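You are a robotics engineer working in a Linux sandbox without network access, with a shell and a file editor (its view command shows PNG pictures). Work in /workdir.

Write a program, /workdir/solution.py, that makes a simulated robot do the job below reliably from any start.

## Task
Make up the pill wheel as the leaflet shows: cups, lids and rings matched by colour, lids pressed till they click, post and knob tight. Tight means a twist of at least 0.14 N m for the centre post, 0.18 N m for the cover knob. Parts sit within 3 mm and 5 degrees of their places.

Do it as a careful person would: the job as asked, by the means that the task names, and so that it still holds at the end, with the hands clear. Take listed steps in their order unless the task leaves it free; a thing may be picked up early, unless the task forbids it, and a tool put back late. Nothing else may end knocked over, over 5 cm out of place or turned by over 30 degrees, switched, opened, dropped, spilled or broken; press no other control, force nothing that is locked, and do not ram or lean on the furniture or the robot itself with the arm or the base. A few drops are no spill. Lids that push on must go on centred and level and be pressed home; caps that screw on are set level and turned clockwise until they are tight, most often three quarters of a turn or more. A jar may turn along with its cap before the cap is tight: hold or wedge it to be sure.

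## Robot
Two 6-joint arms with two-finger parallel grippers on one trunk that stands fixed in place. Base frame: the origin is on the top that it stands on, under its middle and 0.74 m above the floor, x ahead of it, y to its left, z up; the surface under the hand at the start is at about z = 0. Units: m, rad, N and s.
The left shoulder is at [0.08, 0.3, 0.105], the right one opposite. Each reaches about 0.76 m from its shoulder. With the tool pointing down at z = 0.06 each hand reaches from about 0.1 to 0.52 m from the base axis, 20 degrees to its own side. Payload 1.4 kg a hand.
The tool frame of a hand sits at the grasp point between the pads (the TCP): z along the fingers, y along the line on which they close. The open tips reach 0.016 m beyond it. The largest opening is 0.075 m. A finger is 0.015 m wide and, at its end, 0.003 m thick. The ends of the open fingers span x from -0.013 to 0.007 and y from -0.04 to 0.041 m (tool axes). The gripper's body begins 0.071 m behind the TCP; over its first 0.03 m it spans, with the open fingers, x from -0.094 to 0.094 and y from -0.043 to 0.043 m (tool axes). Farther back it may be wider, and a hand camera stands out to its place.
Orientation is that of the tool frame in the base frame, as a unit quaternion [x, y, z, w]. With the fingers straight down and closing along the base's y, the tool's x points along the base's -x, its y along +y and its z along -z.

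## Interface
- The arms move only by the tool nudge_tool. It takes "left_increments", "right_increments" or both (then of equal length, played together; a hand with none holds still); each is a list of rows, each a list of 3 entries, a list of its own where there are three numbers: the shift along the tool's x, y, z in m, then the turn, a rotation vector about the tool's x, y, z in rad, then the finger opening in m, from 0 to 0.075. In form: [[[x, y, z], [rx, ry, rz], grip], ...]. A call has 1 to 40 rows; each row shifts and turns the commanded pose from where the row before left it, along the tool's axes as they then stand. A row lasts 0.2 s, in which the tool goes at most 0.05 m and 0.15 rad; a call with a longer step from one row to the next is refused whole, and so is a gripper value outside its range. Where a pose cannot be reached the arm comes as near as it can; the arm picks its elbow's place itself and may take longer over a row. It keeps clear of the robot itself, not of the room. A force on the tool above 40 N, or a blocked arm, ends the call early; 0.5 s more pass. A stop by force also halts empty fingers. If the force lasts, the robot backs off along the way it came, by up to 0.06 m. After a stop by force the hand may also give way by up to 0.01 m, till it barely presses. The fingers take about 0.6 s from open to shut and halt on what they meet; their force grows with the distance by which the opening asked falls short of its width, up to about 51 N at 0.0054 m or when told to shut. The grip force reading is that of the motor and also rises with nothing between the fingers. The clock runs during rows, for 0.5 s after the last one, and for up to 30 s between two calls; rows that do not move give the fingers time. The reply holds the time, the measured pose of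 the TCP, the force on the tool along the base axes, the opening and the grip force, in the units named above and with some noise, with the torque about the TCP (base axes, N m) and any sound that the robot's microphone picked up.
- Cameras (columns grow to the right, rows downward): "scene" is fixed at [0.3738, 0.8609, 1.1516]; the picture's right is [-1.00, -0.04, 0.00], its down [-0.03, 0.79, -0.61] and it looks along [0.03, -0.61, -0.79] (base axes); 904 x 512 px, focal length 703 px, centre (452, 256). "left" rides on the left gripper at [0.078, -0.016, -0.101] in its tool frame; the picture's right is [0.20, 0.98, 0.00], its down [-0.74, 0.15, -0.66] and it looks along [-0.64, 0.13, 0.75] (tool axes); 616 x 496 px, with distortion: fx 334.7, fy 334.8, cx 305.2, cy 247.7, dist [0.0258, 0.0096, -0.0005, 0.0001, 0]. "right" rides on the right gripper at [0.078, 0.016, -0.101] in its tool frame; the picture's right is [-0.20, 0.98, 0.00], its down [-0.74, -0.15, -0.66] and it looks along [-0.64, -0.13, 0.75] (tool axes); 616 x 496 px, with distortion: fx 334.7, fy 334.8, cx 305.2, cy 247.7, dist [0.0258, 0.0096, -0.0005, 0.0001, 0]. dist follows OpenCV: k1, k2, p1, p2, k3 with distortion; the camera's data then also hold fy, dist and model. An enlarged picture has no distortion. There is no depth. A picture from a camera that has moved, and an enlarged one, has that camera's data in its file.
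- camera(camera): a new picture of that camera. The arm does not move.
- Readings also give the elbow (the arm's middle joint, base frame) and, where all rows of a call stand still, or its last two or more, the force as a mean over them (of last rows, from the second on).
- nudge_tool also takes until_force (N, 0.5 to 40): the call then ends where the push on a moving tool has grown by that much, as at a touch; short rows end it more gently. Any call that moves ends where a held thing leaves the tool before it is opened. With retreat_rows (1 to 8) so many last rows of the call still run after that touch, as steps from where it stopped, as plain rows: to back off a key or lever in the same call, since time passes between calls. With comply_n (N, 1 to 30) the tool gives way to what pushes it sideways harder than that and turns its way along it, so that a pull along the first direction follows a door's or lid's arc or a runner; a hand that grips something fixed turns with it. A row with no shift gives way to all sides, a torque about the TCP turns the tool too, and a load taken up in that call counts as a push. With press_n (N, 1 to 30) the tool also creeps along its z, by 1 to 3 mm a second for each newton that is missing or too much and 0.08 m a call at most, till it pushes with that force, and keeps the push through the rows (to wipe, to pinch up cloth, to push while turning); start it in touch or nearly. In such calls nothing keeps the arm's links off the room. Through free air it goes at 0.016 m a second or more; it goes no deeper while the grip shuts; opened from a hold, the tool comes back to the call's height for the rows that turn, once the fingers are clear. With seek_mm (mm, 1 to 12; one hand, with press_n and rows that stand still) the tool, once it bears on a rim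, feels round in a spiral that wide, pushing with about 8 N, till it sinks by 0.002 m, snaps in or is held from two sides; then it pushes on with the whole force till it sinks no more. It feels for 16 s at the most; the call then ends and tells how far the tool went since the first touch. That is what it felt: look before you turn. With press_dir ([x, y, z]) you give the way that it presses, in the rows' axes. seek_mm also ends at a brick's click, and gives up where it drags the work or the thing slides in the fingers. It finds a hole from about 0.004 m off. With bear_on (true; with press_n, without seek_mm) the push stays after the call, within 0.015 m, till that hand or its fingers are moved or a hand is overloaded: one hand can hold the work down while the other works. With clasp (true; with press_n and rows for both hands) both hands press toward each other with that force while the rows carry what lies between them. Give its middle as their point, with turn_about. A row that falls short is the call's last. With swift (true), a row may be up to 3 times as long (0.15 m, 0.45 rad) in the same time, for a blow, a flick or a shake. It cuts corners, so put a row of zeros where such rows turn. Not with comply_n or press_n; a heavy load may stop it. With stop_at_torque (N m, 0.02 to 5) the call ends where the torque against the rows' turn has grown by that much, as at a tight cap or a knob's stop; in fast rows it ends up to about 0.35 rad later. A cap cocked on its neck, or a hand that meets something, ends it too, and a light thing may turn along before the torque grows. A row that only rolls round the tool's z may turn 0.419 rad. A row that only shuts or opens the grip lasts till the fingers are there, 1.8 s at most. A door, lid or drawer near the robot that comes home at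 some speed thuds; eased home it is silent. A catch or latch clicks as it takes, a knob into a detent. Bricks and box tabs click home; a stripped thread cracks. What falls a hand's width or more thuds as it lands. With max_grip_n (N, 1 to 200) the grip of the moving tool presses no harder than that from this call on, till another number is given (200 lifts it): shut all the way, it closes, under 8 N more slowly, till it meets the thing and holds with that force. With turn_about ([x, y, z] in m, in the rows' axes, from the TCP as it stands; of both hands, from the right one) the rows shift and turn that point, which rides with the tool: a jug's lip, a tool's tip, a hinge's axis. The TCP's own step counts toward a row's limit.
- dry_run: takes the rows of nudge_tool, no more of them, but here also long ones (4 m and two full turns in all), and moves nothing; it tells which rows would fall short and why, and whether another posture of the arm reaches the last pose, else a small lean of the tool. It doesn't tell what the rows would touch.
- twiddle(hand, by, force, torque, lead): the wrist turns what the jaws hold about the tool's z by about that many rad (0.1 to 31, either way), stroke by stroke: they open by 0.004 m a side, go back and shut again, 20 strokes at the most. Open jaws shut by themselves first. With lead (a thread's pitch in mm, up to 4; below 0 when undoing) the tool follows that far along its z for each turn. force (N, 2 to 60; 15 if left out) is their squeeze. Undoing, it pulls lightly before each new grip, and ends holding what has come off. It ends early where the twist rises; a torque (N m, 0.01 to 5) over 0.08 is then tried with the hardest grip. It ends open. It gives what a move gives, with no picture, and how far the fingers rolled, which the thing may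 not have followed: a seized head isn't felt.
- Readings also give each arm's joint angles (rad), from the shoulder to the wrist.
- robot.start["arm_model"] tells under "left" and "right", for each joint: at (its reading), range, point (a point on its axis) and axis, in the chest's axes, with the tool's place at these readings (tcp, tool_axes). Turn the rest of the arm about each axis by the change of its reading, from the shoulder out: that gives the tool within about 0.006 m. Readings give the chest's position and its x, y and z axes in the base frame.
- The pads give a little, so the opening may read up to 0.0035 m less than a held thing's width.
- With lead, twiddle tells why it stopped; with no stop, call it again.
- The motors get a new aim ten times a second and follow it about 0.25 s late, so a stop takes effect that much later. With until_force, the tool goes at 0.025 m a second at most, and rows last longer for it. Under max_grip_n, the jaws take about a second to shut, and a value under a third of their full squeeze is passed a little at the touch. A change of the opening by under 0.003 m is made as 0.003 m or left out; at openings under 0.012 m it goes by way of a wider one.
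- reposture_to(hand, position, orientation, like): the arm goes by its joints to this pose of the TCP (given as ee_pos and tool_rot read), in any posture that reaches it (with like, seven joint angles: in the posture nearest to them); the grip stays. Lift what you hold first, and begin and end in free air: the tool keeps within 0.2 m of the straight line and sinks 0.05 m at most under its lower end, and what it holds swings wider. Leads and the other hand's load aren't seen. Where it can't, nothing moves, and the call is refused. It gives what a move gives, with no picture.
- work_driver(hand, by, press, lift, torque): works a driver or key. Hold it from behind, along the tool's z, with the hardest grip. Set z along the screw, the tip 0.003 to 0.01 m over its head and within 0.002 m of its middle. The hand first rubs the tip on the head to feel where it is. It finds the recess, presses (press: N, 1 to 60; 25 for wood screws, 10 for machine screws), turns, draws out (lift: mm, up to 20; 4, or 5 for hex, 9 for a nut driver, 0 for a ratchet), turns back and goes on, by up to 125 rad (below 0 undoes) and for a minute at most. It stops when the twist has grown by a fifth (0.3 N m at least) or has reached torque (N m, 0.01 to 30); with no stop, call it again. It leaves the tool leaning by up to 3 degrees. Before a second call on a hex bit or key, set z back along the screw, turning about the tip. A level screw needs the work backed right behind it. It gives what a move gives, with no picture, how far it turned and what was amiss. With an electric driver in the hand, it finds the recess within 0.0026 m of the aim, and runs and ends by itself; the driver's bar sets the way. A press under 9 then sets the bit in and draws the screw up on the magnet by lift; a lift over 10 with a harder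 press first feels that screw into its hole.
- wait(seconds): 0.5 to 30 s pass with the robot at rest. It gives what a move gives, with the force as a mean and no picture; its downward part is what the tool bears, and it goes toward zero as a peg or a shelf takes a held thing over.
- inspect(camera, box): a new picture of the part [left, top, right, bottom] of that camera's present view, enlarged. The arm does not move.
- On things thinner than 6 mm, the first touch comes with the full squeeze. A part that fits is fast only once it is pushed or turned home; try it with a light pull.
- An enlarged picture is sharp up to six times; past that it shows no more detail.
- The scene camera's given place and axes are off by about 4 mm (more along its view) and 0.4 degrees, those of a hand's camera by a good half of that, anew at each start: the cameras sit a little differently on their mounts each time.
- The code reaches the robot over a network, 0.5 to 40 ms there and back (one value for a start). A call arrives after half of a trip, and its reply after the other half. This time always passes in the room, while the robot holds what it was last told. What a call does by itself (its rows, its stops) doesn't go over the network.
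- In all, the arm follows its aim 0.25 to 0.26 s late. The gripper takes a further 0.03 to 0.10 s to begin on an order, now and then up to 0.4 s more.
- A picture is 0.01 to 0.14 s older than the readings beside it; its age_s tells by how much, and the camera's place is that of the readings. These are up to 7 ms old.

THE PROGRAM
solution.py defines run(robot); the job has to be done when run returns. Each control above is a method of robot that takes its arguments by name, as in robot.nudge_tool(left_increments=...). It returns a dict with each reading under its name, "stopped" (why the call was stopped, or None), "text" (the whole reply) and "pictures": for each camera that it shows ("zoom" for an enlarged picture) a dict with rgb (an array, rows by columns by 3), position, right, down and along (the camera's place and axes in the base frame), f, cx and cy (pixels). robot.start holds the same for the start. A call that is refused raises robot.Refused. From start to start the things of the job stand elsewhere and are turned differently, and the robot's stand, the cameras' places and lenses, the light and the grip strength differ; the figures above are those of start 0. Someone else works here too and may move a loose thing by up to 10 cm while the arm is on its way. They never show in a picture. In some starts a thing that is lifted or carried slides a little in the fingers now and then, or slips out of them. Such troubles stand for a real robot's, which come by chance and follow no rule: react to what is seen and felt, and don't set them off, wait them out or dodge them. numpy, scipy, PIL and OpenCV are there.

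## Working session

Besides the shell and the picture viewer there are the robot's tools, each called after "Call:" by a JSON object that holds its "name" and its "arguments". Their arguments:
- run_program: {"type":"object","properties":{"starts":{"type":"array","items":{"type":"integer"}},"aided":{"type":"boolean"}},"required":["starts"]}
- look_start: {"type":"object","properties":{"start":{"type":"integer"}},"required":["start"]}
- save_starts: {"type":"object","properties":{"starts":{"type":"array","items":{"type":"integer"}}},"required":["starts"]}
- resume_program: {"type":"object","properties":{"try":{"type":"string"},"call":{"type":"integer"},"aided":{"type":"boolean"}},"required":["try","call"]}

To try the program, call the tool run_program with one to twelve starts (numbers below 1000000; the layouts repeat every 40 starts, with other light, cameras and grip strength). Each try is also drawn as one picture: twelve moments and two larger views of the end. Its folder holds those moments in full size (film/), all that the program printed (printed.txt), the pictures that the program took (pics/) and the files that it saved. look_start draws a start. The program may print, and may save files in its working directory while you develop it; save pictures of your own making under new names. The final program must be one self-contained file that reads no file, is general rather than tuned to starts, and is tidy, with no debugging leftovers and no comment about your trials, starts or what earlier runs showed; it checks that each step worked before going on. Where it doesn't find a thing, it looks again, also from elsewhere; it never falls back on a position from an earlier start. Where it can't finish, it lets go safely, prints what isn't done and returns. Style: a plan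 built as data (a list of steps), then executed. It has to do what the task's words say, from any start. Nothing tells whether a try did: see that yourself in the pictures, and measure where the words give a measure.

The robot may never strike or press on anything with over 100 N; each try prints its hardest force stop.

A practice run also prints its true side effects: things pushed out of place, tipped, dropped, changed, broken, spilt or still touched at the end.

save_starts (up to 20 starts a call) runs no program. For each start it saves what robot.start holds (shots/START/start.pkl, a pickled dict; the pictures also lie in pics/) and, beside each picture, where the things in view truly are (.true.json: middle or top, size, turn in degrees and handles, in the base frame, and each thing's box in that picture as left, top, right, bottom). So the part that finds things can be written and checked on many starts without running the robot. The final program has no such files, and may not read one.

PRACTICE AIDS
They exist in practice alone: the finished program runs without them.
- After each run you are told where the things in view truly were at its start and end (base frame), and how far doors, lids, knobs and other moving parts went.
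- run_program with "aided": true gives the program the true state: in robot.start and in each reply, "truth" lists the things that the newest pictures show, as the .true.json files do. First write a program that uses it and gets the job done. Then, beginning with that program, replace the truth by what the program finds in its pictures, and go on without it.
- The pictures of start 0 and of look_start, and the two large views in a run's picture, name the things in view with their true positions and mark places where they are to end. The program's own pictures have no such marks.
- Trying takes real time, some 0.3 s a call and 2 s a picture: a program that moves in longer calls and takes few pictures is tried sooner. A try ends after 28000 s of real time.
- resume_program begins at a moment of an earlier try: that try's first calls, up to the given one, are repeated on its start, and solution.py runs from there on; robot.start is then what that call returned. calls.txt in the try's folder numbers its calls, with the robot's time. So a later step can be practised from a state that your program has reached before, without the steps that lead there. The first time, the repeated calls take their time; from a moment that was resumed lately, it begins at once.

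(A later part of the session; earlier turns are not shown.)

Call:
{"name": "run_program", "arguments": {"starts": [3007,3030,3033,3034,3035,3036,3037,3038,3039,3003,3014,3019], "aided": false}}

```text
start 3007: the program ran to its end; ended at 1574 s after 1483 calls; force stops 0; side effects: none; picture: runs/040_start3007/film.png
truly, at the start (base frame, m): pill wheel base middle [0.41, 0.154, 0.013], turned -140.0 degrees; red pill cup middle [0.621, 0.115, 0.014], turned -140.0 degrees; orange pill cup middle [0.59, 0.211, 0.014], turned -31.0 degrees; yellow pill cup middle [0.699, 0.331, 0.014], turned 1.0 degrees; green pill cup middle [0.648, 0.371, 0.014], turned -101.0 degrees; blue pill cup middle [0.348, 0.39, 0.014], turned 97.0 degrees; purple pill cup middle [0.499, 0.282, 0.014], turned -74.0 degrees; pink pill cup middle [0.572, 0.405, 0.014], turned 101.0 degrees; clear cover middle [0.759, 0.179, 0.029], turned 31.0 degrees; red cup lid middle [0.17, -0.055, 0.006], turned -166.0 degrees; orange cup lid middle [0.261, -0.079, 0.006], turned -105.0 degrees; yellow cup lid middle [0.323, 0.021, 0.006], turned -173.0 degrees; green cup lid middle [0.27, -0.17, 0.006], turned -162.0 degrees; blue cup lid middle [0.162, -0.152, 0.006], turned 12.0 degrees; purple cup lid middle [0.243, 0.06, 0.006], turned -127.0 degrees; pink cup lid middle [0.348, -0.104, 0.006], turned 99.0 degrees
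truly, at the end (base frame, m): pill wheel base middle [0.414, 0.158, 0.013], turned -146.0 degrees; red pill cup middle [0.382, 0.206, 0.028], turned -121.0 degrees; orange pill cup middle [0.432, 0.213, 0.028], turned -81.0 degrees; yellow pill cup middle [0.699, 0.331, 0.014], turned 1.0 degrees; green pill cup middle [0.562, 0.369, 0.018], turned -165.0 degrees; blue pill cup middle [0.421, 0.1, 0.028], turned 57.0 degrees; purple pill cup middle [0.374, 0.116, 0.028], turned -104.0 degrees; pink pill cup middle [0.356, 0.163, 0.028], turned 101.0 degrees; clear cover middle [0.759, 0.179, 0.029], turned 31.0 degrees; red cup lid middle [0.17, -0.055, 0.006], turned -166.0 degrees; orange cup lid middle [0.261, -0.079, 0.006], turned -105.0 degrees; yellow cup lid middle [0.323, 0.021, 0.006], turned -173.0 degrees; green cup lid middle [0.27, -0.17, 0.006], turned -162.0 degrees; blue cup lid middle [0.162, -0.152, 0.006], turned 12.0 degrees; purple cup lid middle [0.243, 0.06, 0.006], turned -127.0 degrees; pink cup lid middle [0.348, -0.104, 0.006], turned 99.0 degrees
put the green cup in its ring: the left arm stopped in row 7 (left hand): the held thing left the tool; the commanded pose is now the measured one
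put the green cup in its ring: not found: green cup
put the green cup in its ring: not found: green cup
put the green cup in its ring: not found: green cup
put the green cup in its ring: not found: green cup
Not done: put the green cup in its ring, put the yellow cup in its ring, set the purple lid on, press the purple lid home, set the red lid on, press the red lid home, set the yellow lid on, press the yellow lid home, set the orange lid on, press the orange lid home, set the blue lid on, press the blue lid home, set the pink lid on, press the pink lid home, set the green lid on, press the green lid home, put the cover on, set the knob on, screw the knob tight

start 3030: the program ran to its end; ended at 1351 s after 1127 calls; force stops 0; side effects: none; picture: runs/040_start3030/film.png
truly, at the start (base frame, m): pill wheel base middle [0.303, 0.326, 0.013], turned -90.0 degrees; red pill cup middle [0.273, 0.512, 0.014], turned 15.0 degrees; orange pill cup middle [0.099, 0.531, 0.014], turned 122.0 degrees; yellow pill cup middle [0.325, 0.691, 0.014], turned -71.0 degrees; green pill cup middle [0.14, 0.662, 0.014], turned -141.0 degrees; blue pill cup middle [0.143, 0.361, 0.014], turned 162.0 degrees; purple pill cup middle [0.363, 0.518, 0.014], turned -104.0 degrees; pink pill cup middle [0.192, 0.522, 0.014], turned -35.0 degrees; clear cover middle [0.563, 0.522, 0.029], turned 149.0 degrees; red cup lid middle [0.212, -0.045, 0.006], turned 56.0 degrees; orange cup lid middle [0.441, 0.102, 0.006], turned 162.0 degrees; yellow cup lid middle [0.259, 0.169, 0.006], turned -124.0 degrees; purple cup lid middle [0.08, 0.113, 0.006], turned -116.0 degrees; pink cup lid middle [0.36, 0.102, 0.006], turned -71.0 degrees; centre post middle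 [0.456, 0.204, 0.013], turned 126.0 degrees; cover knob middle [0.448, 0.034, 0.009], turned -34.0 degrees
truly, at the end (base frame, m): pill wheel base middle [0.303, 0.323, 0.013], turned -83.0 degrees; red pill cup middle [0.245, 0.316, 0.028], turned -81.0 degrees; orange pill cup middle [0.261, 0.364, 0.028], turned 66.0 degrees; yellow pill cup middle [0.309, 0.381, 0.028], turned -56.0 degrees; green pill cup middle [0.352, 0.355, 0.028], turned 148.0 degrees; blue pill cup middle [0.358, 0.304, 0.028], turned 53.0 degrees; purple pill cup middle [0.323, 0.268, 0.028], turned -171.0 degrees; pink pill cup middle [0.273, 0.274, 0.028], turned -103.0 degrees; clear cover middle [0.303, 0.323, 0.045], turned 64.0 degrees; red cup lid middle [0.245, 0.316, 0.042], turned 121.0 degrees; orange cup lid middle [0.261, 0.364, 0.042], turned -165.0 degrees; yellow cup lid middle [0.309, 0.381, 0.042], turned -126.0 degrees; green cup lid middle [0.352, 0.355, 0.042], turned 41.0 degrees; blue cup lid middle [0.358, 0.304, 0.042], turned 139.0 degrees; purple cup lid middle [0.323, 0.268, 0.042], turned -88.0 degrees; pink cup lid middle [0.273, 0.274, 0.042], turned -47.0 degrees
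calibrate the right arm: the right arm could not be calibrated
put the cover on: the left arm stopped in row 6 (left hand): the held thing left the tool; the commanded pose is now the measured one
The pill wheel is made up.

start 3033: the program ran to its end; ended at 1460 s after 1221 calls; force stops 0; side effects: none; picture: runs/040_start3033/film.png
truly, at the start (base frame, m): pill wheel base middle [0.306, 0.185, 0.013], turned 58.0 degrees; red pill cup middle [0.5, 0.23, 0.014], turned -64.0 degrees; orange pill cup middle [0.542, 0.326, 0.014], turned -49.0 degrees; yellow pill cup middle [0.579, 0.376, 0.014], turned -43.0 degrees; green pill cup middle [0.608, 0.452, 0.014], turned 58.0 degrees; blue pill cup middle [0.351, 0.395, 0.014], turned -110.0 degrees; purple pill cup middle [0.602, 0.3, 0.014], turned 122.0 degrees; pink pill cup middle [0.509, 0.391, 0.014], turned -32.0 degrees; clear cover middle [0.688, 0.184, 0.029], turned -142.0 degrees; red cup lid middle [0.192, 0.029, 0.006], turned -143.0 degrees; orange cup lid middle [0.361, -0.053, 0.006], turned -103.0 degrees; yellow cup lid middle [0.107, 0.16, 0.006], turned 29.0 degrees; green cup lid middle [0.186, -0.045, 0.006], turned 125.0 degrees; blue cup lid middle [0.088, -0.075, 0.006], turned 40.0 degrees; purple cup lid middle [0.057, 0.082, 0.006], turned -160.0 degrees; pink cup lid middle [0.251, -0.077, 0.006], turned -131.0 degrees
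truly, at the end (base frame, m): pill wheel base middle [0.307, 0.187, 0.013], turned 57.0 degrees; red pill cup middle [0.356, 0.155, 0.028], turned -84.0 degrees; orange pill cup middle [0.313, 0.129, 0.028], turned 49.0 degrees; yellow pill cup middle [0.266, 0.146, 0.028], turned -93.0 degrees; green pill cup middle [0.25, 0.194, 0.028], turned -29.0 degrees; blue pill cup middle [0.278, 0.237, 0.028], turned -171.0 degrees; purple pill cup middle [0.328, 0.241, 0.028], turned 102.0 degrees; pink pill cup middle [0.363, 0.205, 0.028], turned -11.0 degrees; clear cover middle [0.308, 0.186, 0.045], turned -91.0 degrees; red cup lid middle [0.356, 0.155, 0.042], turned -102.0 degrees; orange cup lid middle [0.313, 0.129, 0.042], turned -13.0 degrees; yellow cup lid middle [0.266, 0.146, 0.042], turned 28.0 degrees; green cup lid middle [0.25, 0.194, 0.042], turned -156.0 degrees; blue cup lid middle [0.278, 0.237, 0.042], turned 139.0 degrees; purple cup lid middle [0.328, 0.241, 0.042], turned -110.0 degrees; pink cup lid middle [0.363, 0.205, 0.042], turned -60.0 degrees
The pill wheel is made up.

start 3034: the program ran to its end; ended at 1455 s after 1126 calls; force stops 0; side effects: none; picture: runs/040_start3034/film.png
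truly, at the start (base frame, m): pill wheel base middle [0.267, 0.142, 0.013], turned 177.0 degrees; red pill cup middle [0.468, 0.311, 0.014], turned 109.0 degrees; orange pill cup middle [0.179, 0.334, 0.014], turned -178.0 degrees; yellow pill cup middle [0.474, 0.478, 0.014], turned 142.0 degrees; green pill cup middle [0.388, 0.567, 0.014], turned -57.0 degrees; blue pill cup middle [0.302, 0.323, 0.014], turned 176.0 degrees; purple pill cup middle [0.283, 0.384, 0.014], turned -153.0 degrees; pink pill cup middle [0.346, 0.384, 0.014], turned 2.0 degrees; clear cover middle [0.655, 0.354, 0.029], turned -103.0 degrees; red cup lid middle [0.405, -0.103, 0.006], turned -120.0 degrees; orange cup lid middle [0.363, -0.168, 0.006], turned -140.0 degrees; yellow cup lid middle [0.339, -0.077, 0.006], turned 142.0 degrees; green cup lid middle [0.46, -0.268, 0.006], turned -34.0 degrees; blue cup lid middle [0.268, -0.185, 0.006], turned 150.0 degrees; purple cup lid middle [0.154, -0.053, 0.006], turned 55.0 degrees; pink cup lid middle [0.482, 0.013, 0.006], turned 103.0 degrees
truly, at the end (base frame, m): pill wheel base middle [0.268, 0.141, 0.013], turned 175.0 degrees; red pill cup middle [0.273, 0.198, 0.028], turned 79.0 degrees; orange pill cup middle [0.316, 0.173, 0.028], turned 104.0 degrees; yellow pill cup middle [0.323, 0.123, 0.028], turned 52.0 degrees; green pill cup middle [0.288, 0.087, 0.028], turned -145.0 degrees; blue pill cup middle [0.239, 0.09, 0.028], turned 123.0 degrees; purple pill cup middle [0.211, 0.132, 0.028], turned 138.0 degrees; pink pill cup middle [0.226, 0.18, 0.028], turned -47.0 degrees; clear cover middle [0.267, 0.14, 0.045], turned 171.0 degrees; red cup lid middle [0.273, 0.198, 0.042], turned -70.0 degrees; orange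 cup lid middle [0.316, 0.173, 0.042], turned -97.0 degrees; yellow cup lid middle [0.323, 0.123, 0.042], turned 113.0 degrees; green cup lid middle [0.288, 0.087, 0.042], turned 16.0 degrees; blue cup lid middle [0.239, 0.09, 0.042], turned -170.0 degrees; purple cup lid middle [0.211, 0.132, 0.042], turned 86.0 degrees; pink cup lid middle [0.226, 0.18, 0.042], turned 4.0 degrees
put the red cup in its ring: the red cup is not where it was
put the yellow cup in its ring: the hand does not get down to the yellow cup
The pill wheel is made up.

start 3035: the program ran to its end; ended at 1357 s after 1137 calls; force stops 0; side effects: none; picture: runs/040_start3035/film.png
truly, at the start (base frame, m): pill wheel base middle [0.31, 0.3, 0.013], turned -90.0 degrees; red pill cup middle [0.364, 0.506, 0.014], turned -75.0 degrees; yellow pill cup middle [0.489, 0.641, 0.014], turned 31.0 degrees; green pill cup middle [0.305, 0.675, 0.014], turned -36.0 degrees; blue pill cup middle [0.275, 0.447, 0.014], turned 177.0 degrees; purple pill cup middle [0.403, 0.599, 0.014], turned -16.0 degrees; pink pill cup middle [0.158, 0.506, 0.014], turned 127.0 degrees; clear cover middle [0.53, 0.472, 0.029], turned 3.0 degrees; red cup lid middle [0.104, 0.112, 0.006], turned -145.0 degrees; orange cup lid middle [0.37, 0.011, 0.006], turned 89.0 degrees; yellow cup lid middle [0.222, 0.116, 0.006], turned 86.0 degrees; green cup lid middle [0.282, -0.007, 0.006], turned -66.0 degrees; blue cup lid middle [0.181, 0.049, 0.006], turned -135.0 degrees; purple cup lid middle [0.285, 0.094, 0.006], turned -97.0 degrees; pink cup lid middle [0.37, 0.09, 0.006], turned -73.0 degrees; centre post middle [0.454, 0.163, 0.013], turned -77.0 degrees
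truly, at the end (base frame, m): pill wheel base middle [0.315, 0.299, 0.013], turned -88.0 degrees; red pill cup middle [0.257, 0.297, 0.028], turned -51.0 degrees; orange pill cup middle [0.277, 0.343, 0.028], turned -130.0 degrees; yellow pill cup middle [0.326, 0.356, 0.028], turned -27.0 degrees; green pill cup middle [0.367, 0.326, 0.028], turned -101.0 degrees; blue pill cup middle [0.368, 0.276, 0.028], turned 141.0 degrees; purple pill cup middle [0.33, 0.243, 0.028], turned -73.0 degrees; pink pill cup middle [0.281, 0.252, 0.028], turned 52.0 degrees; clear cover middle [0.316, 0.299, 0.045], turned -62.0 degrees; red cup lid middle [0.257, 0.297, 0.042], turned -72.0 degrees; orange cup lid middle [0.277, 0.343, 0.042], turned 143.0 degrees; yellow cup lid middle [0.326, 0.356, 0.042], turned 150.0 degrees; green cup lid middle [0.367, 0.326, 0.042], turned -3.0 degrees; blue cup lid middle [0.368, 0.276, 0.042], turned -91.0 degrees; purple cup lid middle [0.33, 0.243, 0.042], turned -62.0 degrees; pink cup lid middle [0.281, 0.252, 0.042], turned -50.0 degrees
set the blue lid on: the blue lid is not where it was
The pill wheel is made up.

start 3036: the program ran to its end; ended at 1388 s after 1168 calls; force stops 1, the hardest at 40 N; side effects: none; picture: runs/040_start3036/film.png
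truly, at the start (base frame, m): pill wheel base middle [0.376, 0.212, 0.013], turned -130.0 degrees; red pill cup middle [0.52, 0.319, 0.014], turned 165.0 degrees; orange pill cup middle [0.452, 0.469, 0.014], turned -71.0 degrees; yellow pill cup middle [0.675, 0.456, 0.014], turned 110.0 degrees; green pill cup middle [0.646, 0.532, 0.014], turned -22.0 degrees; blue pill cup middle [0.261, 0.409, 0.014], turned 81.0 degrees; purple pill cup middle [0.622, 0.346, 0.014], turned -73.0 degrees; pink pill cup middle [0.435, 0.393, 0.014], turned 44.0 degrees; clear cover middle [0.703, 0.214, 0.029], turned -25.0 degrees; red cup lid middle [0.123, 0.04, 0.006], turned 45.0 degrees; orange cup lid middle [0.199, 0.01, 0.006], turned 101.0 degrees; yellow cup lid middle [0.151, 0.212, 0.006], turned 173.0 degrees; green cup lid middle [0.248, -0.086, 0.006], turned 79.0 degrees; blue cup lid middle [0.117, -0.11, 0.006], turned 177.0 degrees; purple cup lid middle [0.214, 0.102, 0.006], turned -166.0 degrees; pink cup lid middle [0.292, 0.061, 0.006], turned -138.0 degrees
truly, at the end (base frame, m): pill wheel base middle [0.388, 0.218, 0.013], turned -142.0 degrees; red pill cup middle [0.353, 0.264, 0.028], turned 128.0 degrees; orange pill cup middle [0.402, 0.275, 0.028], turned -108.0 degrees; yellow pill cup middle [0.441, 0.243, 0.028], turned 85.0 degrees; green pill cup middle [0.441, 0.193, 0.028], turned -69.0 degrees; blue pill cup middle [0.401, 0.162, 0.028], turned 6.0 degrees; purple pill cup middle [0.353, 0.173, 0.028], turned -107.0 degrees; pink pill cup middle [0.331, 0.219, 0.028], turned 16.0 degrees; clear cover middle [0.389, 0.217, 0.045], turned -83.0 degrees; red cup lid middle [0.353, 0.264, 0.042], turned 87.0 degrees; orange cup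 lid middle [0.402, 0.275, 0.042], turned 155.0 degrees; yellow cup lid middle [0.441, 0.243, 0.042], turned 153.0 degrees; green cup lid middle [0.441, 0.193, 0.042], turned 121.0 degrees; blue cup lid middle [0.401, 0.162, 0.042], turned -131.0 degrees; purple cup lid middle [0.353, 0.173, 0.042], turned -132.0 degrees; pink cup lid middle [0.331, 0.219, 0.042], turned -155.0 degrees
put the blue cup in its ring: the blue cup is not where it was
set the purple lid on: the purple lid does not go into its place
put the cover on: the left arm stopped in row 2 (left hand): the force on the tool passed its limit at 40 N (the readings are from after the stop); the commanded pose is now the measured one
The pill wheel is made up.

start 3037: the program ran to its end; ended at 1366 s after 1125 calls; force stops 0; side effects: none; picture: runs/040_start3037/film.png
truly, at the start (base frame, m): pill wheel base middle [0.38, 0.184, 0.013], turned -136.0 degrees; red pill cup middle [0.488, 0.294, 0.014], turned -16.0 degrees; orange pill cup middle [0.545, 0.226, 0.014], turned -63.0 degrees; yellow pill cup middle [0.586, 0.348, 0.014], turned -62.0 degrees; blue pill cup middle [0.468, 0.367, 0.014], turned 6.0 degrees; purple pill cup middle [0.632, 0.392, 0.014], turned 95.0 degrees; pink pill cup middle [0.451, 0.462, 0.014], turned -16.0 degrees; clear cover middle [0.716, 0.154, 0.029], turned -35.0 degrees; red cup lid middle [0.227, 0.045, 0.006], turned 40.0 degrees; orange cup lid middle [0.279, -0.046, 0.006], turned -141.0 degrees; yellow cup lid middle [0.253, 0.102, 0.006], turned -135.0 degrees; green cup lid middle [0.197, -0.107, 0.006], turned -12.0 degrees; blue cup lid middle [0.144, 0.071, 0.006], turned -100.0 degrees; purple cup lid middle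 [0.148, 0.166, 0.006], turned 49.0 degrees; pink cup lid middle [0.314, 0.03, 0.006], turned -139.0 degrees; centre post middle [0.406, -0.013, 0.013], turned 172.0 degrees
truly, at the end (base frame, m): pill wheel base middle [0.381, 0.189, 0.013], turned -145.0 degrees; red pill cup middle [0.348, 0.237, 0.028], turned -54.0 degrees; orange pill cup middle [0.398, 0.245, 0.028], turned 40.0 degrees; yellow pill cup middle [0.434, 0.211, 0.028], turned -88.0 degrees; green pill cup middle [0.431, 0.161, 0.028], turned 123.0 degrees; blue pill cup middle [0.39, 0.132, 0.028], turned -41.0 degrees; purple pill cup middle [0.342, 0.146, 0.028], turned 38.0 degrees; pink pill cup middle [0.323, 0.193, 0.028], turned -53.0 degrees; clear cover middle [0.381, 0.189, 0.045], turned -20.0 degrees; red cup lid middle [0.348, 0.237, 0.042], turned 54.0 degrees; orange cup lid middle [0.398, 0.245, 0.042], turned -94.0 degrees; yellow cup lid middle [0.434, 0.211, 0.042], turned -121.0 degrees; green cup lid middle [0.431, 0.161, 0.042], turned 31.0 degrees; blue cup lid middle [0.39, 0.132, 0.042], turned -67.0 degrees; purple cup lid middle [0.342, 0.146, 0.042], turned 53.0 degrees; pink cup lid middle [0.323, 0.193, 0.042], turned -157.0 degrees
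put the purple cup in its ring: the fingers missed the purple cup
The pill wheel is made up.

start 3038: the program ran to its end; ended at 1345 s after 1059 calls; force stops 0; side effects: none; picture: runs/040_start3038/film.png
truly, at the start (base frame, m): pill wheel base middle [0.236, 0.097, 0.013], turned 173.0 degrees; red pill cup middle [0.396, 0.28, 0.014], turned -25.0 degrees; orange pill cup middle [0.202, 0.311, 0.014], turned -112.0 degrees; yellow pill cup middle [0.426, 0.446, 0.014], turned -14.0 degrees; green pill cup middle [0.378, 0.559, 0.014], turned -175.0 degrees; blue pill cup middle [0.402, 0.188, 0.014], turned 15.0 degrees; purple pill cup middle [0.306, 0.245, 0.014], turned -17.0 degrees; pink pill cup middle [0.294, 0.517, 0.014], turned -81.0 degrees; clear cover middle [0.58, 0.411, 0.029], turned -93.0 degrees; red cup lid middle [0.288, -0.146, 0.006], turned -62.0 degrees; orange cup lid middle [0.381, -0.173, 0.006], turned 78.0 degrees; green cup lid middle [0.232, -0.232, 0.006], turned 54.0 degrees; blue cup lid middle [0.392, -0.29, 0.006], turned 29.0 degrees; purple cup lid middle [0.213, -0.073, 0.006], turned -110.0 degrees; pink cup lid middle [0.358, -0.103, 0.006], turned -85.0 degrees; centre post middle [0.46, -0.031, 0.013], turned 104.0 degrees
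truly, at the end (base frame, m): pill wheel base middle [0.238, 0.097, 0.013], turned 169.0 degrees; red pill cup middle [0.25, 0.153, 0.028], turned -56.0 degrees; orange pill cup middle [0.29, 0.123, 0.028], turned 167.0 degrees; yellow pill cup middle [0.291, 0.073, 0.028], turned -87.0 degrees; green pill cup middle [0.253, 0.04, 0.028], turned 94.0 degrees; blue pill cup middle [0.203, 0.05, 0.028], turned -26.0 degrees; purple pill cup middle [0.181, 0.095, 0.028], turned -69.0 degrees; pink pill cup middle [0.201, 0.14, 0.028], turned -162.0 degrees; clear cover middle [0.238, 0.096, 0.045], turned -156.0 degrees; red cup lid middle [0.25, 0.153, 0.042], turned -142.0 degrees; orange cup lid middle [0.29, 0.123, 0.042], turned 117.0 degrees; yellow cup lid middle [0.291, 0.073, 0.042], turned -140.0 degrees; green cup lid middle [0.253, 0.04, 0.042], turned 83.0 degrees; blue cup lid middle [0.203, 0.05, 0.042], turned 68.0 degrees; purple cup lid middle [0.181, 0.095, 0.042], turned -101.0 degrees; pink cup lid middle [0.201, 0.14, 0.042], turned -176.0 degrees
set the green lid on: the fingers missed the green lid
The pill wheel is made up.

start 3039: the program ran to its end; ended at 1258 s after 1115 calls; force stops 0; side effects: none; picture: runs/040_start3039/film.png
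truly, at the start (base frame, m): pill wheel base middle [0.336, 0.09, 0.013], turned -135.0 degrees; red pill cup middle [0.531, 0.057, 0.014], turned -46.0 degrees; orange pill cup middle [0.489, 0.178, 0.014], turned -32.0 degrees; yellow pill cup middle [0.692, 0.209, 0.014], turned 25.0 degrees; green pill cup middle [0.587, 0.344, 0.014], turned -35.0 degrees; blue pill cup middle [0.282, 0.247, 0.014], turned 103.0 degrees; purple pill cup middle [0.465, 0.247, 0.014], turned 169.0 degrees; pink pill cup middle [0.411, 0.369, 0.014], turned -86.0 degrees; clear cover middle [0.751, 0.045, 0.029], turned -43.0 degrees; red cup lid middle [0.072, -0.099, 0.006], turned 124.0 degrees; orange cup lid middle [0.218, -0.197, 0.006], turned -73.0 degrees; green cup lid middle [0.147, -0.238, 0.006], turned -91.0 degrees; blue cup lid middle [0.016, -0.152, 0.006], turned 151.0 degrees; pink cup lid middle [0.258, -0.09, 0.006], turned 111.0 degrees; centre post middle [0.395, -0.106, 0.013], turned -26.0 degrees; cover knob middle [0.244, -0.257, 0.009], turned 65.0 degrees
truly, at the end (base frame, m): pill wheel base middle [0.34, 0.087, 0.013], turned -143.0 degrees; red pill cup middle [0.305, 0.133, 0.028], turned 4.0 degrees; orange pill cup middle [0.355, 0.143, 0.028], turned -92.0 degrees; yellow pill cup middle [0.393, 0.111, 0.028], turned 24.0 degrees; green pill cup middle [0.393, 0.061, 0.028], turned -77.0 degrees; blue pill cup middle [0.352, 0.03, 0.028], turned 72.0 degrees; purple pill cup middle [0.304, 0.042, 0.028], turned 139.0 degrees; pink pill cup middle [0.283, 0.089, 0.028], turned -116.0 degrees; clear cover middle [0.751, 0.045, 0.029], turned -43.0 degrees; red cup lid middle [0.305, 0.133, 0.042], turned -167.0 degrees; orange cup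 lid middle [0.355, 0.143, 0.042], turned 17.0 degrees; yellow cup lid middle [0.393, 0.111, 0.042], turned 28.0 degrees; green cup lid middle [0.393, 0.061, 0.042], turned 19.0 degrees; blue cup lid middle [0.352, 0.03, 0.042], turned 102.0 degrees; purple cup lid middle [0.304, 0.042, 0.042], turned -175.0 degrees; pink cup lid middle [0.283, 0.089, 0.042], turned 120.0 degrees
set the post on: the post is not where it was
set the yellow lid on: the yellow lid does not go into its place
put the cover on: the fingers missed the cover
put the cover on: the cover has to be taken another way
put the cover on: no hand can take the cover
put the cover on: no hand can take the cover
put the cover on: no hand can take the cover
Not done: put the cover on, set the knob on, screw the knob tight

start 3003: the program ran to its end; ended at 134 s after 131 calls; force stops 0; side effects: none; picture: runs/040_start3003/film.png
truly, at the start (base frame, m): pill wheel base middle [0.292, 0.056, 0.013], turned -139.0 degrees; red pill cup middle [0.436, 0.129, 0.014], turned -83.0 degrees; orange pill cup middle [0.308, 0.28, 0.014], turned 64.0 degrees; yellow pill cup middle [0.57, 0.329, 0.014], turned -124.0 degrees; green pill cup middle [0.408, 0.303, 0.014], turned 63.0 degrees; blue pill cup middle [0.367, 0.2, 0.014], turned -16.0 degrees; purple pill cup middle [0.491, 0.232, 0.014], turned -29.0 degrees; pink pill cup middle [0.499, 0.305, 0.014], turned 51.0 degrees; clear cover middle [0.64, 0.148, 0.029], turned -161.0 degrees; red cup lid middle [-0.042, -0.098, 0.006], turned 83.0 degrees; orange cup lid middle [0.192, -0.171, 0.006], turned -180.0 degrees; yellow cup lid middle [0.064, -0.086, 0.006], turned 157.0 degrees; green cup lid middle [0.0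, -0.178, 0.006], turned -153.0 degrees; blue cup lid middle [-0.036, -0.266, 0.006], turned 112.0 degrees; purple cup lid middle [0.139, -0.202, 0.006], turned 136.0 degrees; pink cup lid middle [0.119, -0.034, 0.006], turned 143.0 degrees
truly, at the end (base frame, m): pill wheel base middle [0.292, 0.056, 0.013], turned -139.0 degrees; red pill cup middle [0.436, 0.129, 0.014], turned -83.0 degrees; orange pill cup middle [0.308, 0.28, 0.014], turned 64.0 degrees; yellow pill cup middle [0.57, 0.329, 0.014], turned -124.0 degrees; green pill cup middle [0.408, 0.303, 0.014], turned 63.0 degrees; blue pill cup middle [0.367, 0.2, 0.014], turned -16.0 degrees; purple pill cup middle [0.491, 0.232, 0.014], turned -29.0 degrees; pink pill cup middle [0.499, 0.305, 0.014], turned 51.0 degrees; clear cover middle [0.64, 0.148, 0.029], turned -161.0 degrees; red cup lid middle [-0.042, -0.098, 0.006], turned 83.0 degrees; orange cup lid middle [0.192, -0.171, 0.006], turned -180.0 degrees; yellow cup lid middle [0.064, -0.086, 0.006], turned 157.0 degrees; green cup lid middle [0.0, -0.178, 0.006], turned -153.0 degrees; blue cup lid middle [-0.036, -0.266, 0.006], turned 112.0 degrees; purple cup lid middle [0.139, -0.202, 0.006], turned 136.0 degrees; pink cup lid middle [0.119, -0.034, 0.006], turned 143.0 degrees
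calibrate the right arm: the right arm could not be calibrated
calibrate the right arm: the right arm could not be calibrated
calibrate the right arm: the right arm could not be calibrated
calibrate the right arm: the right arm could not be calibrated
calibrate the right arm: the right arm could not be calibrated
Not done: calibrate the right arm, find the parts

start 3014: the program ran to its end; ended at 1481 s after 1225 calls; force stops 0; side effects: none; picture: runs/040_start3014/film.png
truly, at the start (base frame, m): pill wheel base middle [0.414, 0.09, 0.013], turned -50.0 degrees; red pill cup middle [0.526, 0.224, 0.014], turned 179.0 degrees; orange pill cup middle [0.368, 0.362, 0.014], turned 5.0 degrees; yellow pill cup middle [0.511, 0.334, 0.014], turned -29.0 degrees; green pill cup middle [0.61, 0.371, 0.014], turned 59.0 degrees; blue pill cup middle [0.231, 0.307, 0.014], turned 60.0 degrees; purple pill cup middle [0.444, 0.308, 0.014], turned -49.0 degrees; pink pill cup middle [0.43, 0.463, 0.014], turned 30.0 degrees; clear cover middle [0.694, 0.158, 0.029], turned 152.0 degrees; orange cup lid middle [0.218, -0.097, 0.006], turned 38.0 degrees; yellow cup lid middle [0.226, 0.059, 0.006], turned -121.0 degrees; green cup lid middle [0.126, -0.039, 0.006], turned -35.0 degrees; blue cup lid middle [0.025, -0.164, 0.006], turned 80.0 degrees; purple cup lid middle [0.149, 0.156, 0.006], turned -167.0 degrees; pink cup lid middle [0.315, -0.04, 0.006], turned -130.0 degrees; centre post middle [0.377, -0.107, 0.013], turned 57.0 degrees
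truly, at the end (base frame, m): pill wheel base middle [0.432, 0.1, 0.013], turned -69.0 degrees; red pill cup middle [0.378, 0.079, 0.028], turned -160.0 degrees; orange pill cup middle [0.382, 0.129, 0.028], turned -115.0 degrees; yellow pill cup middle [0.424, 0.157, 0.028], turned -59.0 degrees; green pill cup middle [0.472, 0.142, 0.028], turned 8.0 degrees; blue pill cup middle [0.49, 0.095, 0.028], turned -68.0 degrees; purple pill cup middle [0.465, 0.052, 0.028], turned -164.0 degrees; pink pill cup middle [0.415, 0.045, 0.028], turned -60.0 degrees; clear cover middle [0.432, 0.099, 0.045], turned 126.0 degrees; red cup lid middle [0.378, 0.079, 0.042], turned -32.0 degrees; orange cup lid middle [0.382, 0.129, 0.042], turned 56.0 degrees; yellow cup lid middle [0.424, 0.157, 0.042], turned -120.0 degrees; green cup lid middle [0.472, 0.142, 0.042], turned 15.0 degrees; blue cup lid middle [0.49, 0.095, 0.042], turned -18.0 degrees; purple cup lid middle [0.465, 0.052, 0.042], turned -86.0 degrees; pink cup lid middle [0.415, 0.045, 0.042], turned -180.0 degrees
put the orange cup in its ring: the hand does not get down to the orange cup
The pill wheel is made up.

start 3019: the program ran to its end; ended at 1361 s after 1096 calls; force stops 0; side effects: none; picture: runs/040_start3019/film.png
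truly, at the start (base frame, m): pill wheel base middle [0.303, 0.246, 0.013], turned -95.0 degrees; red pill cup middle [0.172, 0.398, 0.014], turned -35.0 degrees; yellow pill cup middle [0.309, 0.648, 0.014], turned -8.0 degrees; green pill cup middle [0.106, 0.525, 0.014], turned 161.0 degrees; blue pill cup middle [0.305, 0.403, 0.014], turned 9.0 degrees; purple pill cup middle [0.366, 0.443, 0.014], turned 30.0 degrees; pink pill cup middle [0.262, 0.485, 0.014], turned -33.0 degrees; clear cover middle [0.537, 0.501, 0.029], turned -40.0 degrees; red cup lid middle [0.091, -0.045, 0.006], turned -64.0 degrees; orange cup lid middle [0.207, -0.056, 0.006], turned -98.0 degrees; yellow cup lid middle [0.118, 0.224, 0.006], turned 49.0 degrees; green cup lid middle [0.308, -0.017, 0.006], turned -62.0 degrees; blue cup lid middle [0.074, -0.126, 0.006], turned 31.0 degrees; purple cup lid middle [0.1, 0.129, 0.006], turned -13.0 degrees; pink cup lid middle [0.216, 0.085, 0.006], turned -47.0 degrees; centre post middle [0.387, 0.089, 0.013], turned -158.0 degrees
truly, at the end (base frame, m): pill wheel base middle [0.304, 0.245, 0.013], turned -97.0 degrees; red pill cup middle [0.247, 0.252, 0.028], turned -114.0 degrees; orange pill cup middle [0.273, 0.294, 0.028], turned -114.0 degrees; yellow pill cup middle [0.324, 0.299, 0.028], turned -92.0 degrees; green pill cup middle [0.359, 0.264, 0.028], turned 72.0 degrees; blue pill cup middle [0.353, 0.214, 0.028], turned -30.0 degrees; purple pill cup middle [0.31, 0.187, 0.028], turned -10.0 degrees; pink pill cup middle [0.263, 0.204, 0.028], turned -102.0 degrees; clear cover middle [0.304, 0.245, 0.045], turned -109.0 degrees; red cup lid middle [0.247, 0.252, 0.042], turned 5.0 degrees; orange cup lid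 middle [0.273, 0.294, 0.042], turned 10.0 degrees; yellow cup lid middle [0.324, 0.299, 0.042], turned 60.0 degrees; green cup lid middle [0.359, 0.264, 0.042], turned -11.0 degrees; blue cup lid middle [0.353, 0.214, 0.042], turned 41.0 degrees; purple cup lid middle [0.31, 0.187, 0.042], turned 40.0 degrees; pink cup lid middle [0.263, 0.204, 0.042], turned -18.0 degrees
put the green cup in its ring: the green cup has slid in the fingers
The pill wheel is made up.
```

View /workdir/runs/040_start3003/film.png

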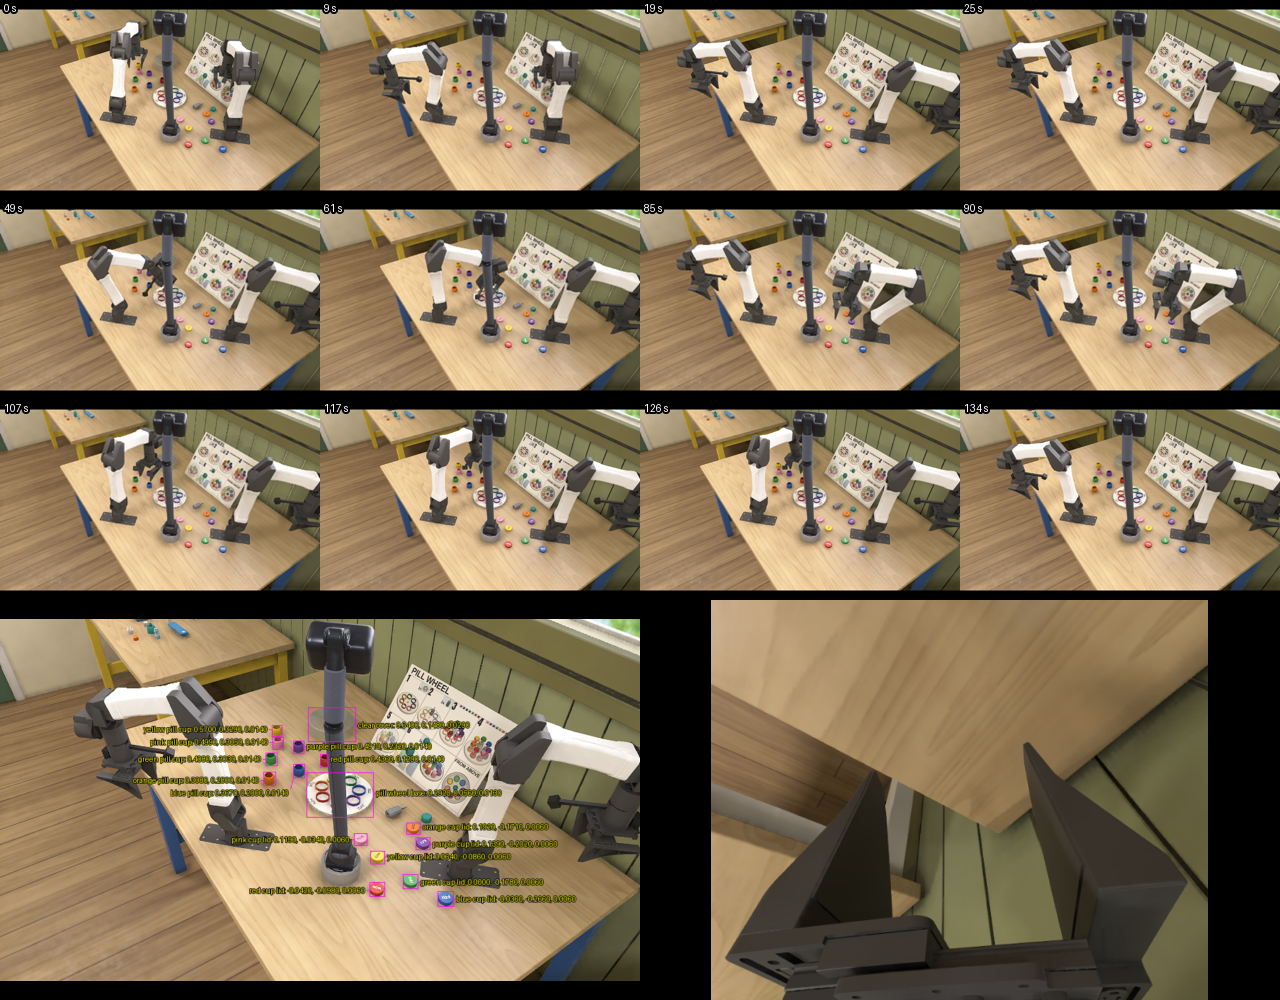

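```bash
cd /workdir; ls dev; cat dev/trace.py dev/aid.py dev/res.sh dev/ms.py; ls runs/040_start3003 runs/040_start3003/pics | head -150 | tr '\n' ' '
```

```text
aid.py
an1.py
body.py
body2.py
body3.py
build.sh
cal1.py
cal2.py
cal3.py
cal3_16_left.pkl
cal3_16_right.pkl
cal3_28_left.pkl
cal3_28_right.pkl
cal3_5_left.pkl
cal3_5_right.pkl
cal3_62_left.pkl
cal3_62_right.pkl
cal_16.pkl
cal_45.pkl
cal_5.pkl
col.py
crop.py
cupshape.py
e1.py
e10.py
e11.py
e12.py
e13.py
e14.py
e15.py
e2.py
e3.py
e4.py
e5.py
e6.py
e7.py
e8.py
e9.py
ed.py
explib.py
geo1.py
hand1.py
hand2.py
hub2.py
hubov.py
kin0.py
kin1.py
lay.py
layouts.pkl
leaflets.pkl
lidbias.py
m1.py
m2.py
m3.py
m4.py
m5.py
mklay.py
mock.py
ms.py
off.py
ov.py
probe.py
prof.pkl
prof.py
prof2.py
prof3.py
prof4.py
res.sh
sh.py
sv1.py
sv2.py
sv3.py
t1.py
t_fit.py
tips.py
tips2.py
touch.py
tr.sh
trace.py
v1.py
vis0.py
x_screw.py
x_side.py
import time as _time, traceback
import builtins
_LOG=open('trace.txt','w')
def print(*a,**k):
    builtins.print(*a,file=_LOG,flush=True)
    if len(a)==1 and not str(a[0]).startswith(('[',' ')) or 'MOVED' in str(a[1:2]) or a[0]=='cpu': builtins.print(*a)
SPY=TABLE=None; HELD=set()
_tinit=Table.__init__
def _ti(self,robot):
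    global TABLE
    _tinit(self,robot); TABLE=self
Table.__init__=_ti
def _stamp():
    return f"[{SPY.n:4d} {SPY.t:6.1f}s]"
class Spy:
    def __init__(s,robot): s._r=robot; s.start=robot.start; s.n=0; s.t=0; s.Refused=robot.Refused; soak(robot.start)
    def __getattr__(s,name):
        f=getattr(s._r,name)
        def call(**k):
            s.n+=1; r=f(**k)
            for t in r.get('truth',[]):
                o=TRUTH.get(t['name']); held=TABLE is not None and any(a.load is not None and tname(a.load)==t['name'] for a in TABLE.arms)
                if held: HELD.add(t['name'])
                elif t['name'] in HELD: HELD.discard(t['name'])
                elif o and t['name']!='pill wheel base' and np.linalg.norm(np.subtract(o['centre'],t['centre']))>0.02 and t['centre'][2]<0.035: print(_stamp(),'   MOVED',t['name'],o['centre'],t['centre'],o['yaw'],t['yaw'],t['tilt'])
                elif o and t['name']=='pill wheel base' and np.linalg.norm(np.subtract(o['centre'],t['centre']))>0.02: print(_stamp(),'   MOVED',t['name'],o['centre'],t['centre'])
            soak(r); s.t=r.get('time_s',s.t)
            if r.get('stopped'): print(_stamp(),'   stopped:',r['stopped'])
            for l in r.get('text','').split('\n'):
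                if not l.startswith(('left_','right_','chest','time_s','left joints','right joints','stopped')) and name not in('camera','inspect','dry_run') and l: print(_stamp(),'   ',l[:200])
            return r
        return call
def _fmt(a):
    if isinstance(a,Arm): return a.side
    if isinstance(a,Thing): return str(a)
    if isinstance(a,Pose): return f"P{a.p*1000}t{np.degrees(a.tilt):.0f}"
    if isinstance(a,(Table,Camera)) or callable(a): return ''
    if isinstance(a,tuple): return '('+' '.join(_fmt(x) for x in a)+')'
    if isinstance(a,(float,np.floating)): return f"{a:.4f}"
    return str(a)
_depth=0
def _wrap(name,after=None,quiet=False):
    f=globals()[name]
    def g(*a,**k):
        global _depth
        if not quiet: print(_stamp(),' '*_depth+name,*[x for x in map(_fmt,a) if x])
        _depth+=1
        try: r=f(*a,**k)
        finally: _depth-=1
        if after:
            try: after(r,*a)
            except Exception as e: print(_stamp(),'trace error',name,repr(e))
        return r
    g.__name__=name; globals()[name]=g
def _off(thing):
    t=TRUTH.get(tname(thing))
    if t is None or thing.pose is None: return f"{thing}: {'None' if thing.pose is None else thing.pose.p*1000} truth {t and t['centre']}"
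    c=np.array(t['centre']); mid=thing.pose@(UP*BULK[thing.kind][-1][2]/2)
    return f"{thing}: off {(mid-c)*1000} tilt {np.degrees(thing.pose.tilt):.0f}/{t['tilt']}"
def _say(*a): print(_stamp(),' '*_depth+'  ->',*a)
def _report(r,table,*a):
    w=TRUTH.get('pill wheel base')
    _say('wheel',table.wheel and (table.wheel.p*1000,round(np.degrees(bearing(table.wheel.R[:,0])))),w and (w['centre'],w['yaw']-90),'leaflet',table.leaflet and (table.leaflet.p*1000,round(np.degrees(bearing(table.leaflet.R[:,0])))))
    for t in table.things: print('      ',_off(t))
_wrap('look_round',_report); _wrap('find_all',lambda r,table,*a:(_say('missing',table.missing())))
_wrap('calibrate',lambda r,table,arm,*a:_say(arm.errors*1000,arm.mount_shift*1000))
_wrap('solve_errors',lambda r,arm,rec:_say('scatter %.2f'%(r*1000),len(rec[-1][1])),True)
_wrap('examine_post',lambda r,table:_say(_off(table.post),np.degrees(bearing(table.post.pose.R[:,2])),TRUTH.get('centre post',{}).get('yaw')))
_wrap('take',lambda r,table,arm,th,way:_say(_off(th),'open',arm.opening,'seen',arm.hold_as_seen is not None and (arm.hold_as_seen.p-arm.hold.p)*1000))
_wrap('set_down',lambda r,table,arm,att:None)
_wrap('let_go',lambda r,arm,l:None,True)
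_wrap('set_on')
_wrap('touch',lambda r,table,yaw,aside:_say('touch',table.left.load,np.array(aside)*1000,'at',table.left.pose.R.T@((table.left.pose@table.left.hold).p-table.wheel@table.seat(table.left.load))*[1000,1000,-1000]),True)
_wrap('passable',lambda r,table,arm,goal,*a:None if r else _say('barred',arm.side,goal.p*1000,round(np.degrees(bearing(-goal.R[:,0]))),round(180-np.degrees(goal.tilt))),True)
_press=Arm.press
def _p(self,force,*a):
    p=self.pose; _press(self,force,*a)
    if force>10: _say('press',force,'moved',(p.inverse()@self.pose).p*1000,'F',self.reply['left_contact_force'],'yaw',round(np.degrees(bearing(-p.R[:,0]))))
Arm.press=_p
_wrap('check_hold',lambda r,arm:None if r else _say('hold bad'),True)
_wrap('track_wheel',lambda r,table,arm:None if r else _say('track failed'),True)
_wrap('height_on_axis',lambda r,table,th:_say('height',r and round(r*1000,1),'truth',[TRUTH.get(tname(th),{}).get(k) for k in('foot_top_z','tilt')]),True)
for _n in ('refind_wheel','search','recover','press_home','screw_tight'): _wrap(_n)
_wrap('place',lambda r,table,th:checkpoint(SPY,table,str(th).replace(' ','_')))
_pin=pinpoint
def pinpoint(view,thing,guess,hidden_by=()):
    pose,share=_pin(view,thing,guess,hidden_by)
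    if __import__('sys')._getframe(1).f_code.co_name=='take':
        top=SHAPES[thing.kind][-1][1]
        inner=view.project(pose@rims(((0.004,top),(0.007,top),(0.01,top)))); rim=view.project(pose@rims(((0.0142,top),)))
        _say('pin',thing,'shift',(pose.p-guess.p)*1000,'share %.2f'%share,'hollow %.2f'%(np.median(sample(view.val,inner))/np.median(sample(view.val,rim))))
    return pose,share
_move=Arm.move; ERR=[]
def _m(self,goal,*a,**o):
    r=_move(self,goal,*a,**o); ERR.append(np.round((self.pose.inverse()@goal).p*1000).astype(int).tolist()); return r
Arm.move=_m
_lower=lower_onto
def lower_onto(arm,thing,goal):
    ERR.clear()
    try: _lower(arm,thing,goal)
    finally: _say('lower gap %.0f res %.2f'%((arm.gap-thing.width)*500,arm.reserve(goal)),str(ERR).replace(' ',''))
_follow=Arm.follow
def _f(self,path,**o):
    z=self.pose.p[2]; r=_follow(self,path,**o)
    if 'stop_at_torque' in o: _say('stroke z %.1f -> %.1f'%((z-TABLE.wheel.p[2])*1000,(self.pose.p[2]-TABLE.wheel.p[2])*1000),'off %.1f'%(span(self.pose.p,TABLE.wheel.p)*1000),'wheel %.1f'%np.degrees(bearing(TABLE.wheel.R[:,0])),self.reply['left_ft_torque'][2],self.reply['left_contact_force'],self.opening,r)
    return r
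Arm.follow=_f
FITS=[]; _fit=fit; _vinit=View.__init__
def _vi(self,*a):
    _vinit(self,*a); self.n=SPY.n if SPY else 0; self.g=a[1:]
View.__init__=_vi
def fit(view,solids,guess,slack,sway,hidden_by=()):
    r=_fit(view,solids,guess,slack,sway,hidden_by); fr=__import__('sys')._getframe(1); who=[]
    while fr is not None and len(who)<4:
        if fr.f_code.co_name not in('g','<genexpr>','<lambda>') and fr.f_code.co_name not in who: who.append(fr.f_code.co_name)
        fr=fr.f_back
    FITS.append(dict(n=view.n,who=who,share=float(r[1]),cam=pose_out(view.pose),gains=view.g,guess=pose_out(guess),pose=pose_out(r[0]),slack=slack,sway=sway,hidden=list(hidden_by),solids=[(p,SOL.setdefault(q.tobytes(),q)) for p,q in solids]))
    return r
SOL={}
_run=run
def run(robot):
    global SPY
    SPY=Spy(robot); t0=_time.process_time()
    try: _run(SPY)
    except Exception: traceback.print_exc(file=__import__('sys').stdout)
    pickle.dump(FITS,open('fits.pkl','wb'))
    print('cpu',round(_time.process_time()-t0),'calls',SPY.n,'time',SPY.t)
import pickle
np.set_printoptions(precision=2,suppress=True,linewidth=170)
TRUTH={}
def soak(r):
    for t in r.get('truth',[]): TRUTH[t['name']]=t
    return r
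def tname(t): return {'cup':t.paint+' pill cup','lid':t.paint+' cup lid','post':'centre post','cover':'clear cover','knob':'cover knob'}[t.kind]
def tpose(thing):
    t=TRUTH[tname(thing)]; c=np.array(t['centre'],float)
    if thing.kind=='post' and c[2]<0.02:
        a=heading(np.radians(t['yaw'])); print('post truth',t); return None
    c[2]=t['foot_top_z'][0]; return standing(c)
def truth_table(robot,table):
    soak(robot.start); soak(robot.camera(camera='scene'))
    for th in table.things:
        if tname(th) in TRUTH: th.pose=tpose(th)
    table.ground+=[th.pose.p[:2].tolist() for th in table.things if th.pose is not None]
    t=TRUTH['pill wheel base']; table.wheel=standing([*t['centre'][:2],0],np.radians(t['yaw']-90))
    table.leaflet=standing(table.wheel@np.array([-0.22,0.13,0])if False else table.wheel.p+0.23*heading(np.radians(t['yaw']+90))+0.13*heading(np.radians(t['yaw'])),np.radians(t['yaw']-90))
def show(arm,tag=''):
    r=arm.reply; h=arm.side; P=arm.pose
    extra=[l for l in r['text'].split('\n') if not l.startswith(('left_','right_','chest','time_s','left joints','right joints','stopped'))]
    print(f"{tag:14s} t={r['time_s']} p={P.p*1000} tilt={np.degrees(Pose(P.R@FINGERS_DOWN,P.p).tilt):.1f} yaw={np.degrees(bearing(-P.R[:,0])):.0f} F={r[h+'_contact_force']} T={r[h+'_ft_torque']} o={r[h+'_opening']} g={r[h+'_grip_force']}",r['stopped'] or '',extra or '')
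class Spy:
    def __init__(s,robot): s._r=robot; s.start=robot.start; s.n=0
    def __getattr__(s,name):
        f=getattr(s._r,name)
        def call(**k):
            s.n+=1; return soak(f(**k))
        return call
def pose_out(p): return None if p is None else (p.R.tolist(),p.p.tolist())
def pose_in(p): return None if p is None else Pose(np.array(p[0]),np.array(p[1]))
def checkpoint(robot,table,tag):
    st=dict(n=robot.n,ground=[list(map(float,g)) for g in table.ground],wheel=pose_out(table.wheel),leaflet=pose_out(table.leaflet),things=[(pose_out(t.pose),t.fitted) for t in table.things],
      arms=[dict(errors=a.errors.tolist(),cal=a.calibrated,gap=float(a.gap),load=None if a.load is None else table.things.index(a.load),hold=pose_out(a.hold),mount=pose_out(a.mount),shift=a.mount_shift.tolist()) for a in table.arms])
    open(f'ck_{tag}.txt','w').write(repr(st))
def restore(robot,st):
    robot.start=dict(robot.wait(seconds=0.5)); robot.start['pictures']={n:robot.camera(camera=n)['pictures'][n] for n in('scene','left','right')}
    robot.n+=st['n']
    table=Table(robot); table.wheel=pose_in(st['wheel']); table.leaflet=pose_in(st['leaflet'])
    for t,(p,f) in zip(table.things,st['things']): t.pose=pose_in(p); t.fitted=f
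    table.ground=st.get('ground') or table.ground+[th.pose.p[:2].tolist() for th in table.things if th.pose is not None]
    for a,d in zip(table.arms,st['arms']):
        a.errors=np.array(d['errors']); a.calibrated=d['cal']; a.gap=d['gap']; a.load=None if d['load'] is None else table.things[d['load']]; a.hold=pose_in(d['hold']); a.mount=pose_in(d['mount']); a.mount_shift=np.array(d['shift'])
    return table
def tshow(*names):
    for n in names:
        t=TRUTH.get(n); print('   truth',n,t and (t['centre'],t['yaw'],t['tilt'],t['foot_top_z'],{k:v for k,v in t.items() if k not in('name','centre','size','yaw','tilt','foot_top_z','box')}))
#!/bin/bash
# usage: res.sh checkpoint-file dev-file...
cd /workdir; ck=$1; shift; (cat src/*.py dev/aid.py; echo "CK=$(cat $ck)"; cat "$@") > solution.py; python -m py_compile solution.py
import sys; sys.path.insert(0,'/workdir/dev')
from sh import *
ims=[]
for a in sys.argv[2:]:
    run,_,cs=a.partition(':'); P=pics(run+'/' if False else run)
    for c in cs.split(','):
        lo,_,hi=c.partition('-')
        for n in sorted(P):
            if int(lo.rstrip('z'))<=n<=int((hi or lo).rstrip('z')) and (not c.endswith('z') or 'zoom' in P[n]):
                im=np.array(Image.open(P[n]).convert('RGB')); k=616/im.shape[1]; im=cv2.resize(im,None,fx=k,fy=k,interpolation=cv2.INTER_AREA)[:496]
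                im=np.vstack([im,np.zeros((496-len(im),616,3),np.uint8)]); cv2.putText(im,f"{run[9:]}:{n}",(8,28),0,0.9,(255,0,0),2); ims.append(im)
cols=int(sys.argv[1]); ims+=[ims[0]*0]*(-len(ims)%cols)
S=np.vstack([np.hstack(ims[i:i+cols]) for i in range(0,len(ims),cols)])
if S.shape[1]>1400: k=1400/S.shape[1]; S=cv2.resize(S,None,fx=k,fy=k,interpolation=cv2.INTER_AREA)
Image.fromarray(S).save('/workdir/view/a.png')
runs/040_start3003: calls.txt film film.png pics printed.txt solution.py  runs/040_start3003/pics: 000_left.json 000_left.png 000_right.json 000_right.png 000_scene.json 000_scene.png 001_scene.json 001_scene.png 010_scene.json 010_scene.png 015_scene.json 015_scene.png 016_zoom.json 016_zoom.png 017_zoom.json 017_zoom.png 018_zoom.json 018_zoom.png 019_zoom.json 019_zoom.png 020_zoom.json 020_zoom.png 021_zoom.json 021_zoom.png 022_zoom.json 022_zoom.png 023_zoom.json 023_zoom.png 024_zoom.json 024_zoom.png 025_zoom.json 025_zoom.png 026_zoom.json 026_zoom.png 027_zoom.json 027_zoom.png 028_zoom.json 028_zoom.png 029_zoom.json 029_zoom.png 030_zoom.json 030_zoom.png 031_zoom.json 031_zoom.png 032_zoom.json 032_zoom.png 033_zoom.json 033_zoom.png 034_zoom.json 034_zoom.png 035_zoom.json 035_zoom.png 036_zoom.json 036_zoom.png 037_zoom.json 037_zoom.png 038_zoom.json 038_zoom.png 040_scene.json 040_scene.png 041_zoom.json 041_zoom.png 042_zoom.json 042_zoom.png 043_zoom.json 043_zoom.png 049_left.json 049_left.png 053_left.json 053_left.png 058_left.json 058_left.png 062_left.json 062_left.png 067_left.json 067_left.png 071_left.json 071_left.png 076_left.json 076_left.png 080_left.json 080_left.png 084_left.json 084_left.png 089_left.json 089_left.png 090_scene.json 090_scene.png 091_zoom.json 091_zoom.png 100_right.json 100_right.png 101_scene.json 101_scene.png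 102_zoom.json 102_zoom.png 103_zoom.json 103_zoom.png 104_zoom.json 104_zoom.png 105_zoom.json 105_zoom.png 110_scene.json 110_scene.png 111_zoom.json 111_zoom.png 112_zoom.json 112_zoom.png 113_zoom.json 113_zoom.png 118_left.json 118_left.png 119_zoom.json 119_zoom.png 123_left.json 123_left.png 124_zoom.json 124_zoom.png 129_left.json 129_left.png 130_zoom.json 130_zoom.png 132_scene.json 132_scene.png 133_zoom.json 133_zoom.png 135_scene.json 135_scene.png 136_zoom.json 136_zoom.png 138_scene.json 138_scene.png 139_zoom.json 139_zoom.png 141_scene.json 141_scene.png 142_zoom.json 142_zoom.png 
```

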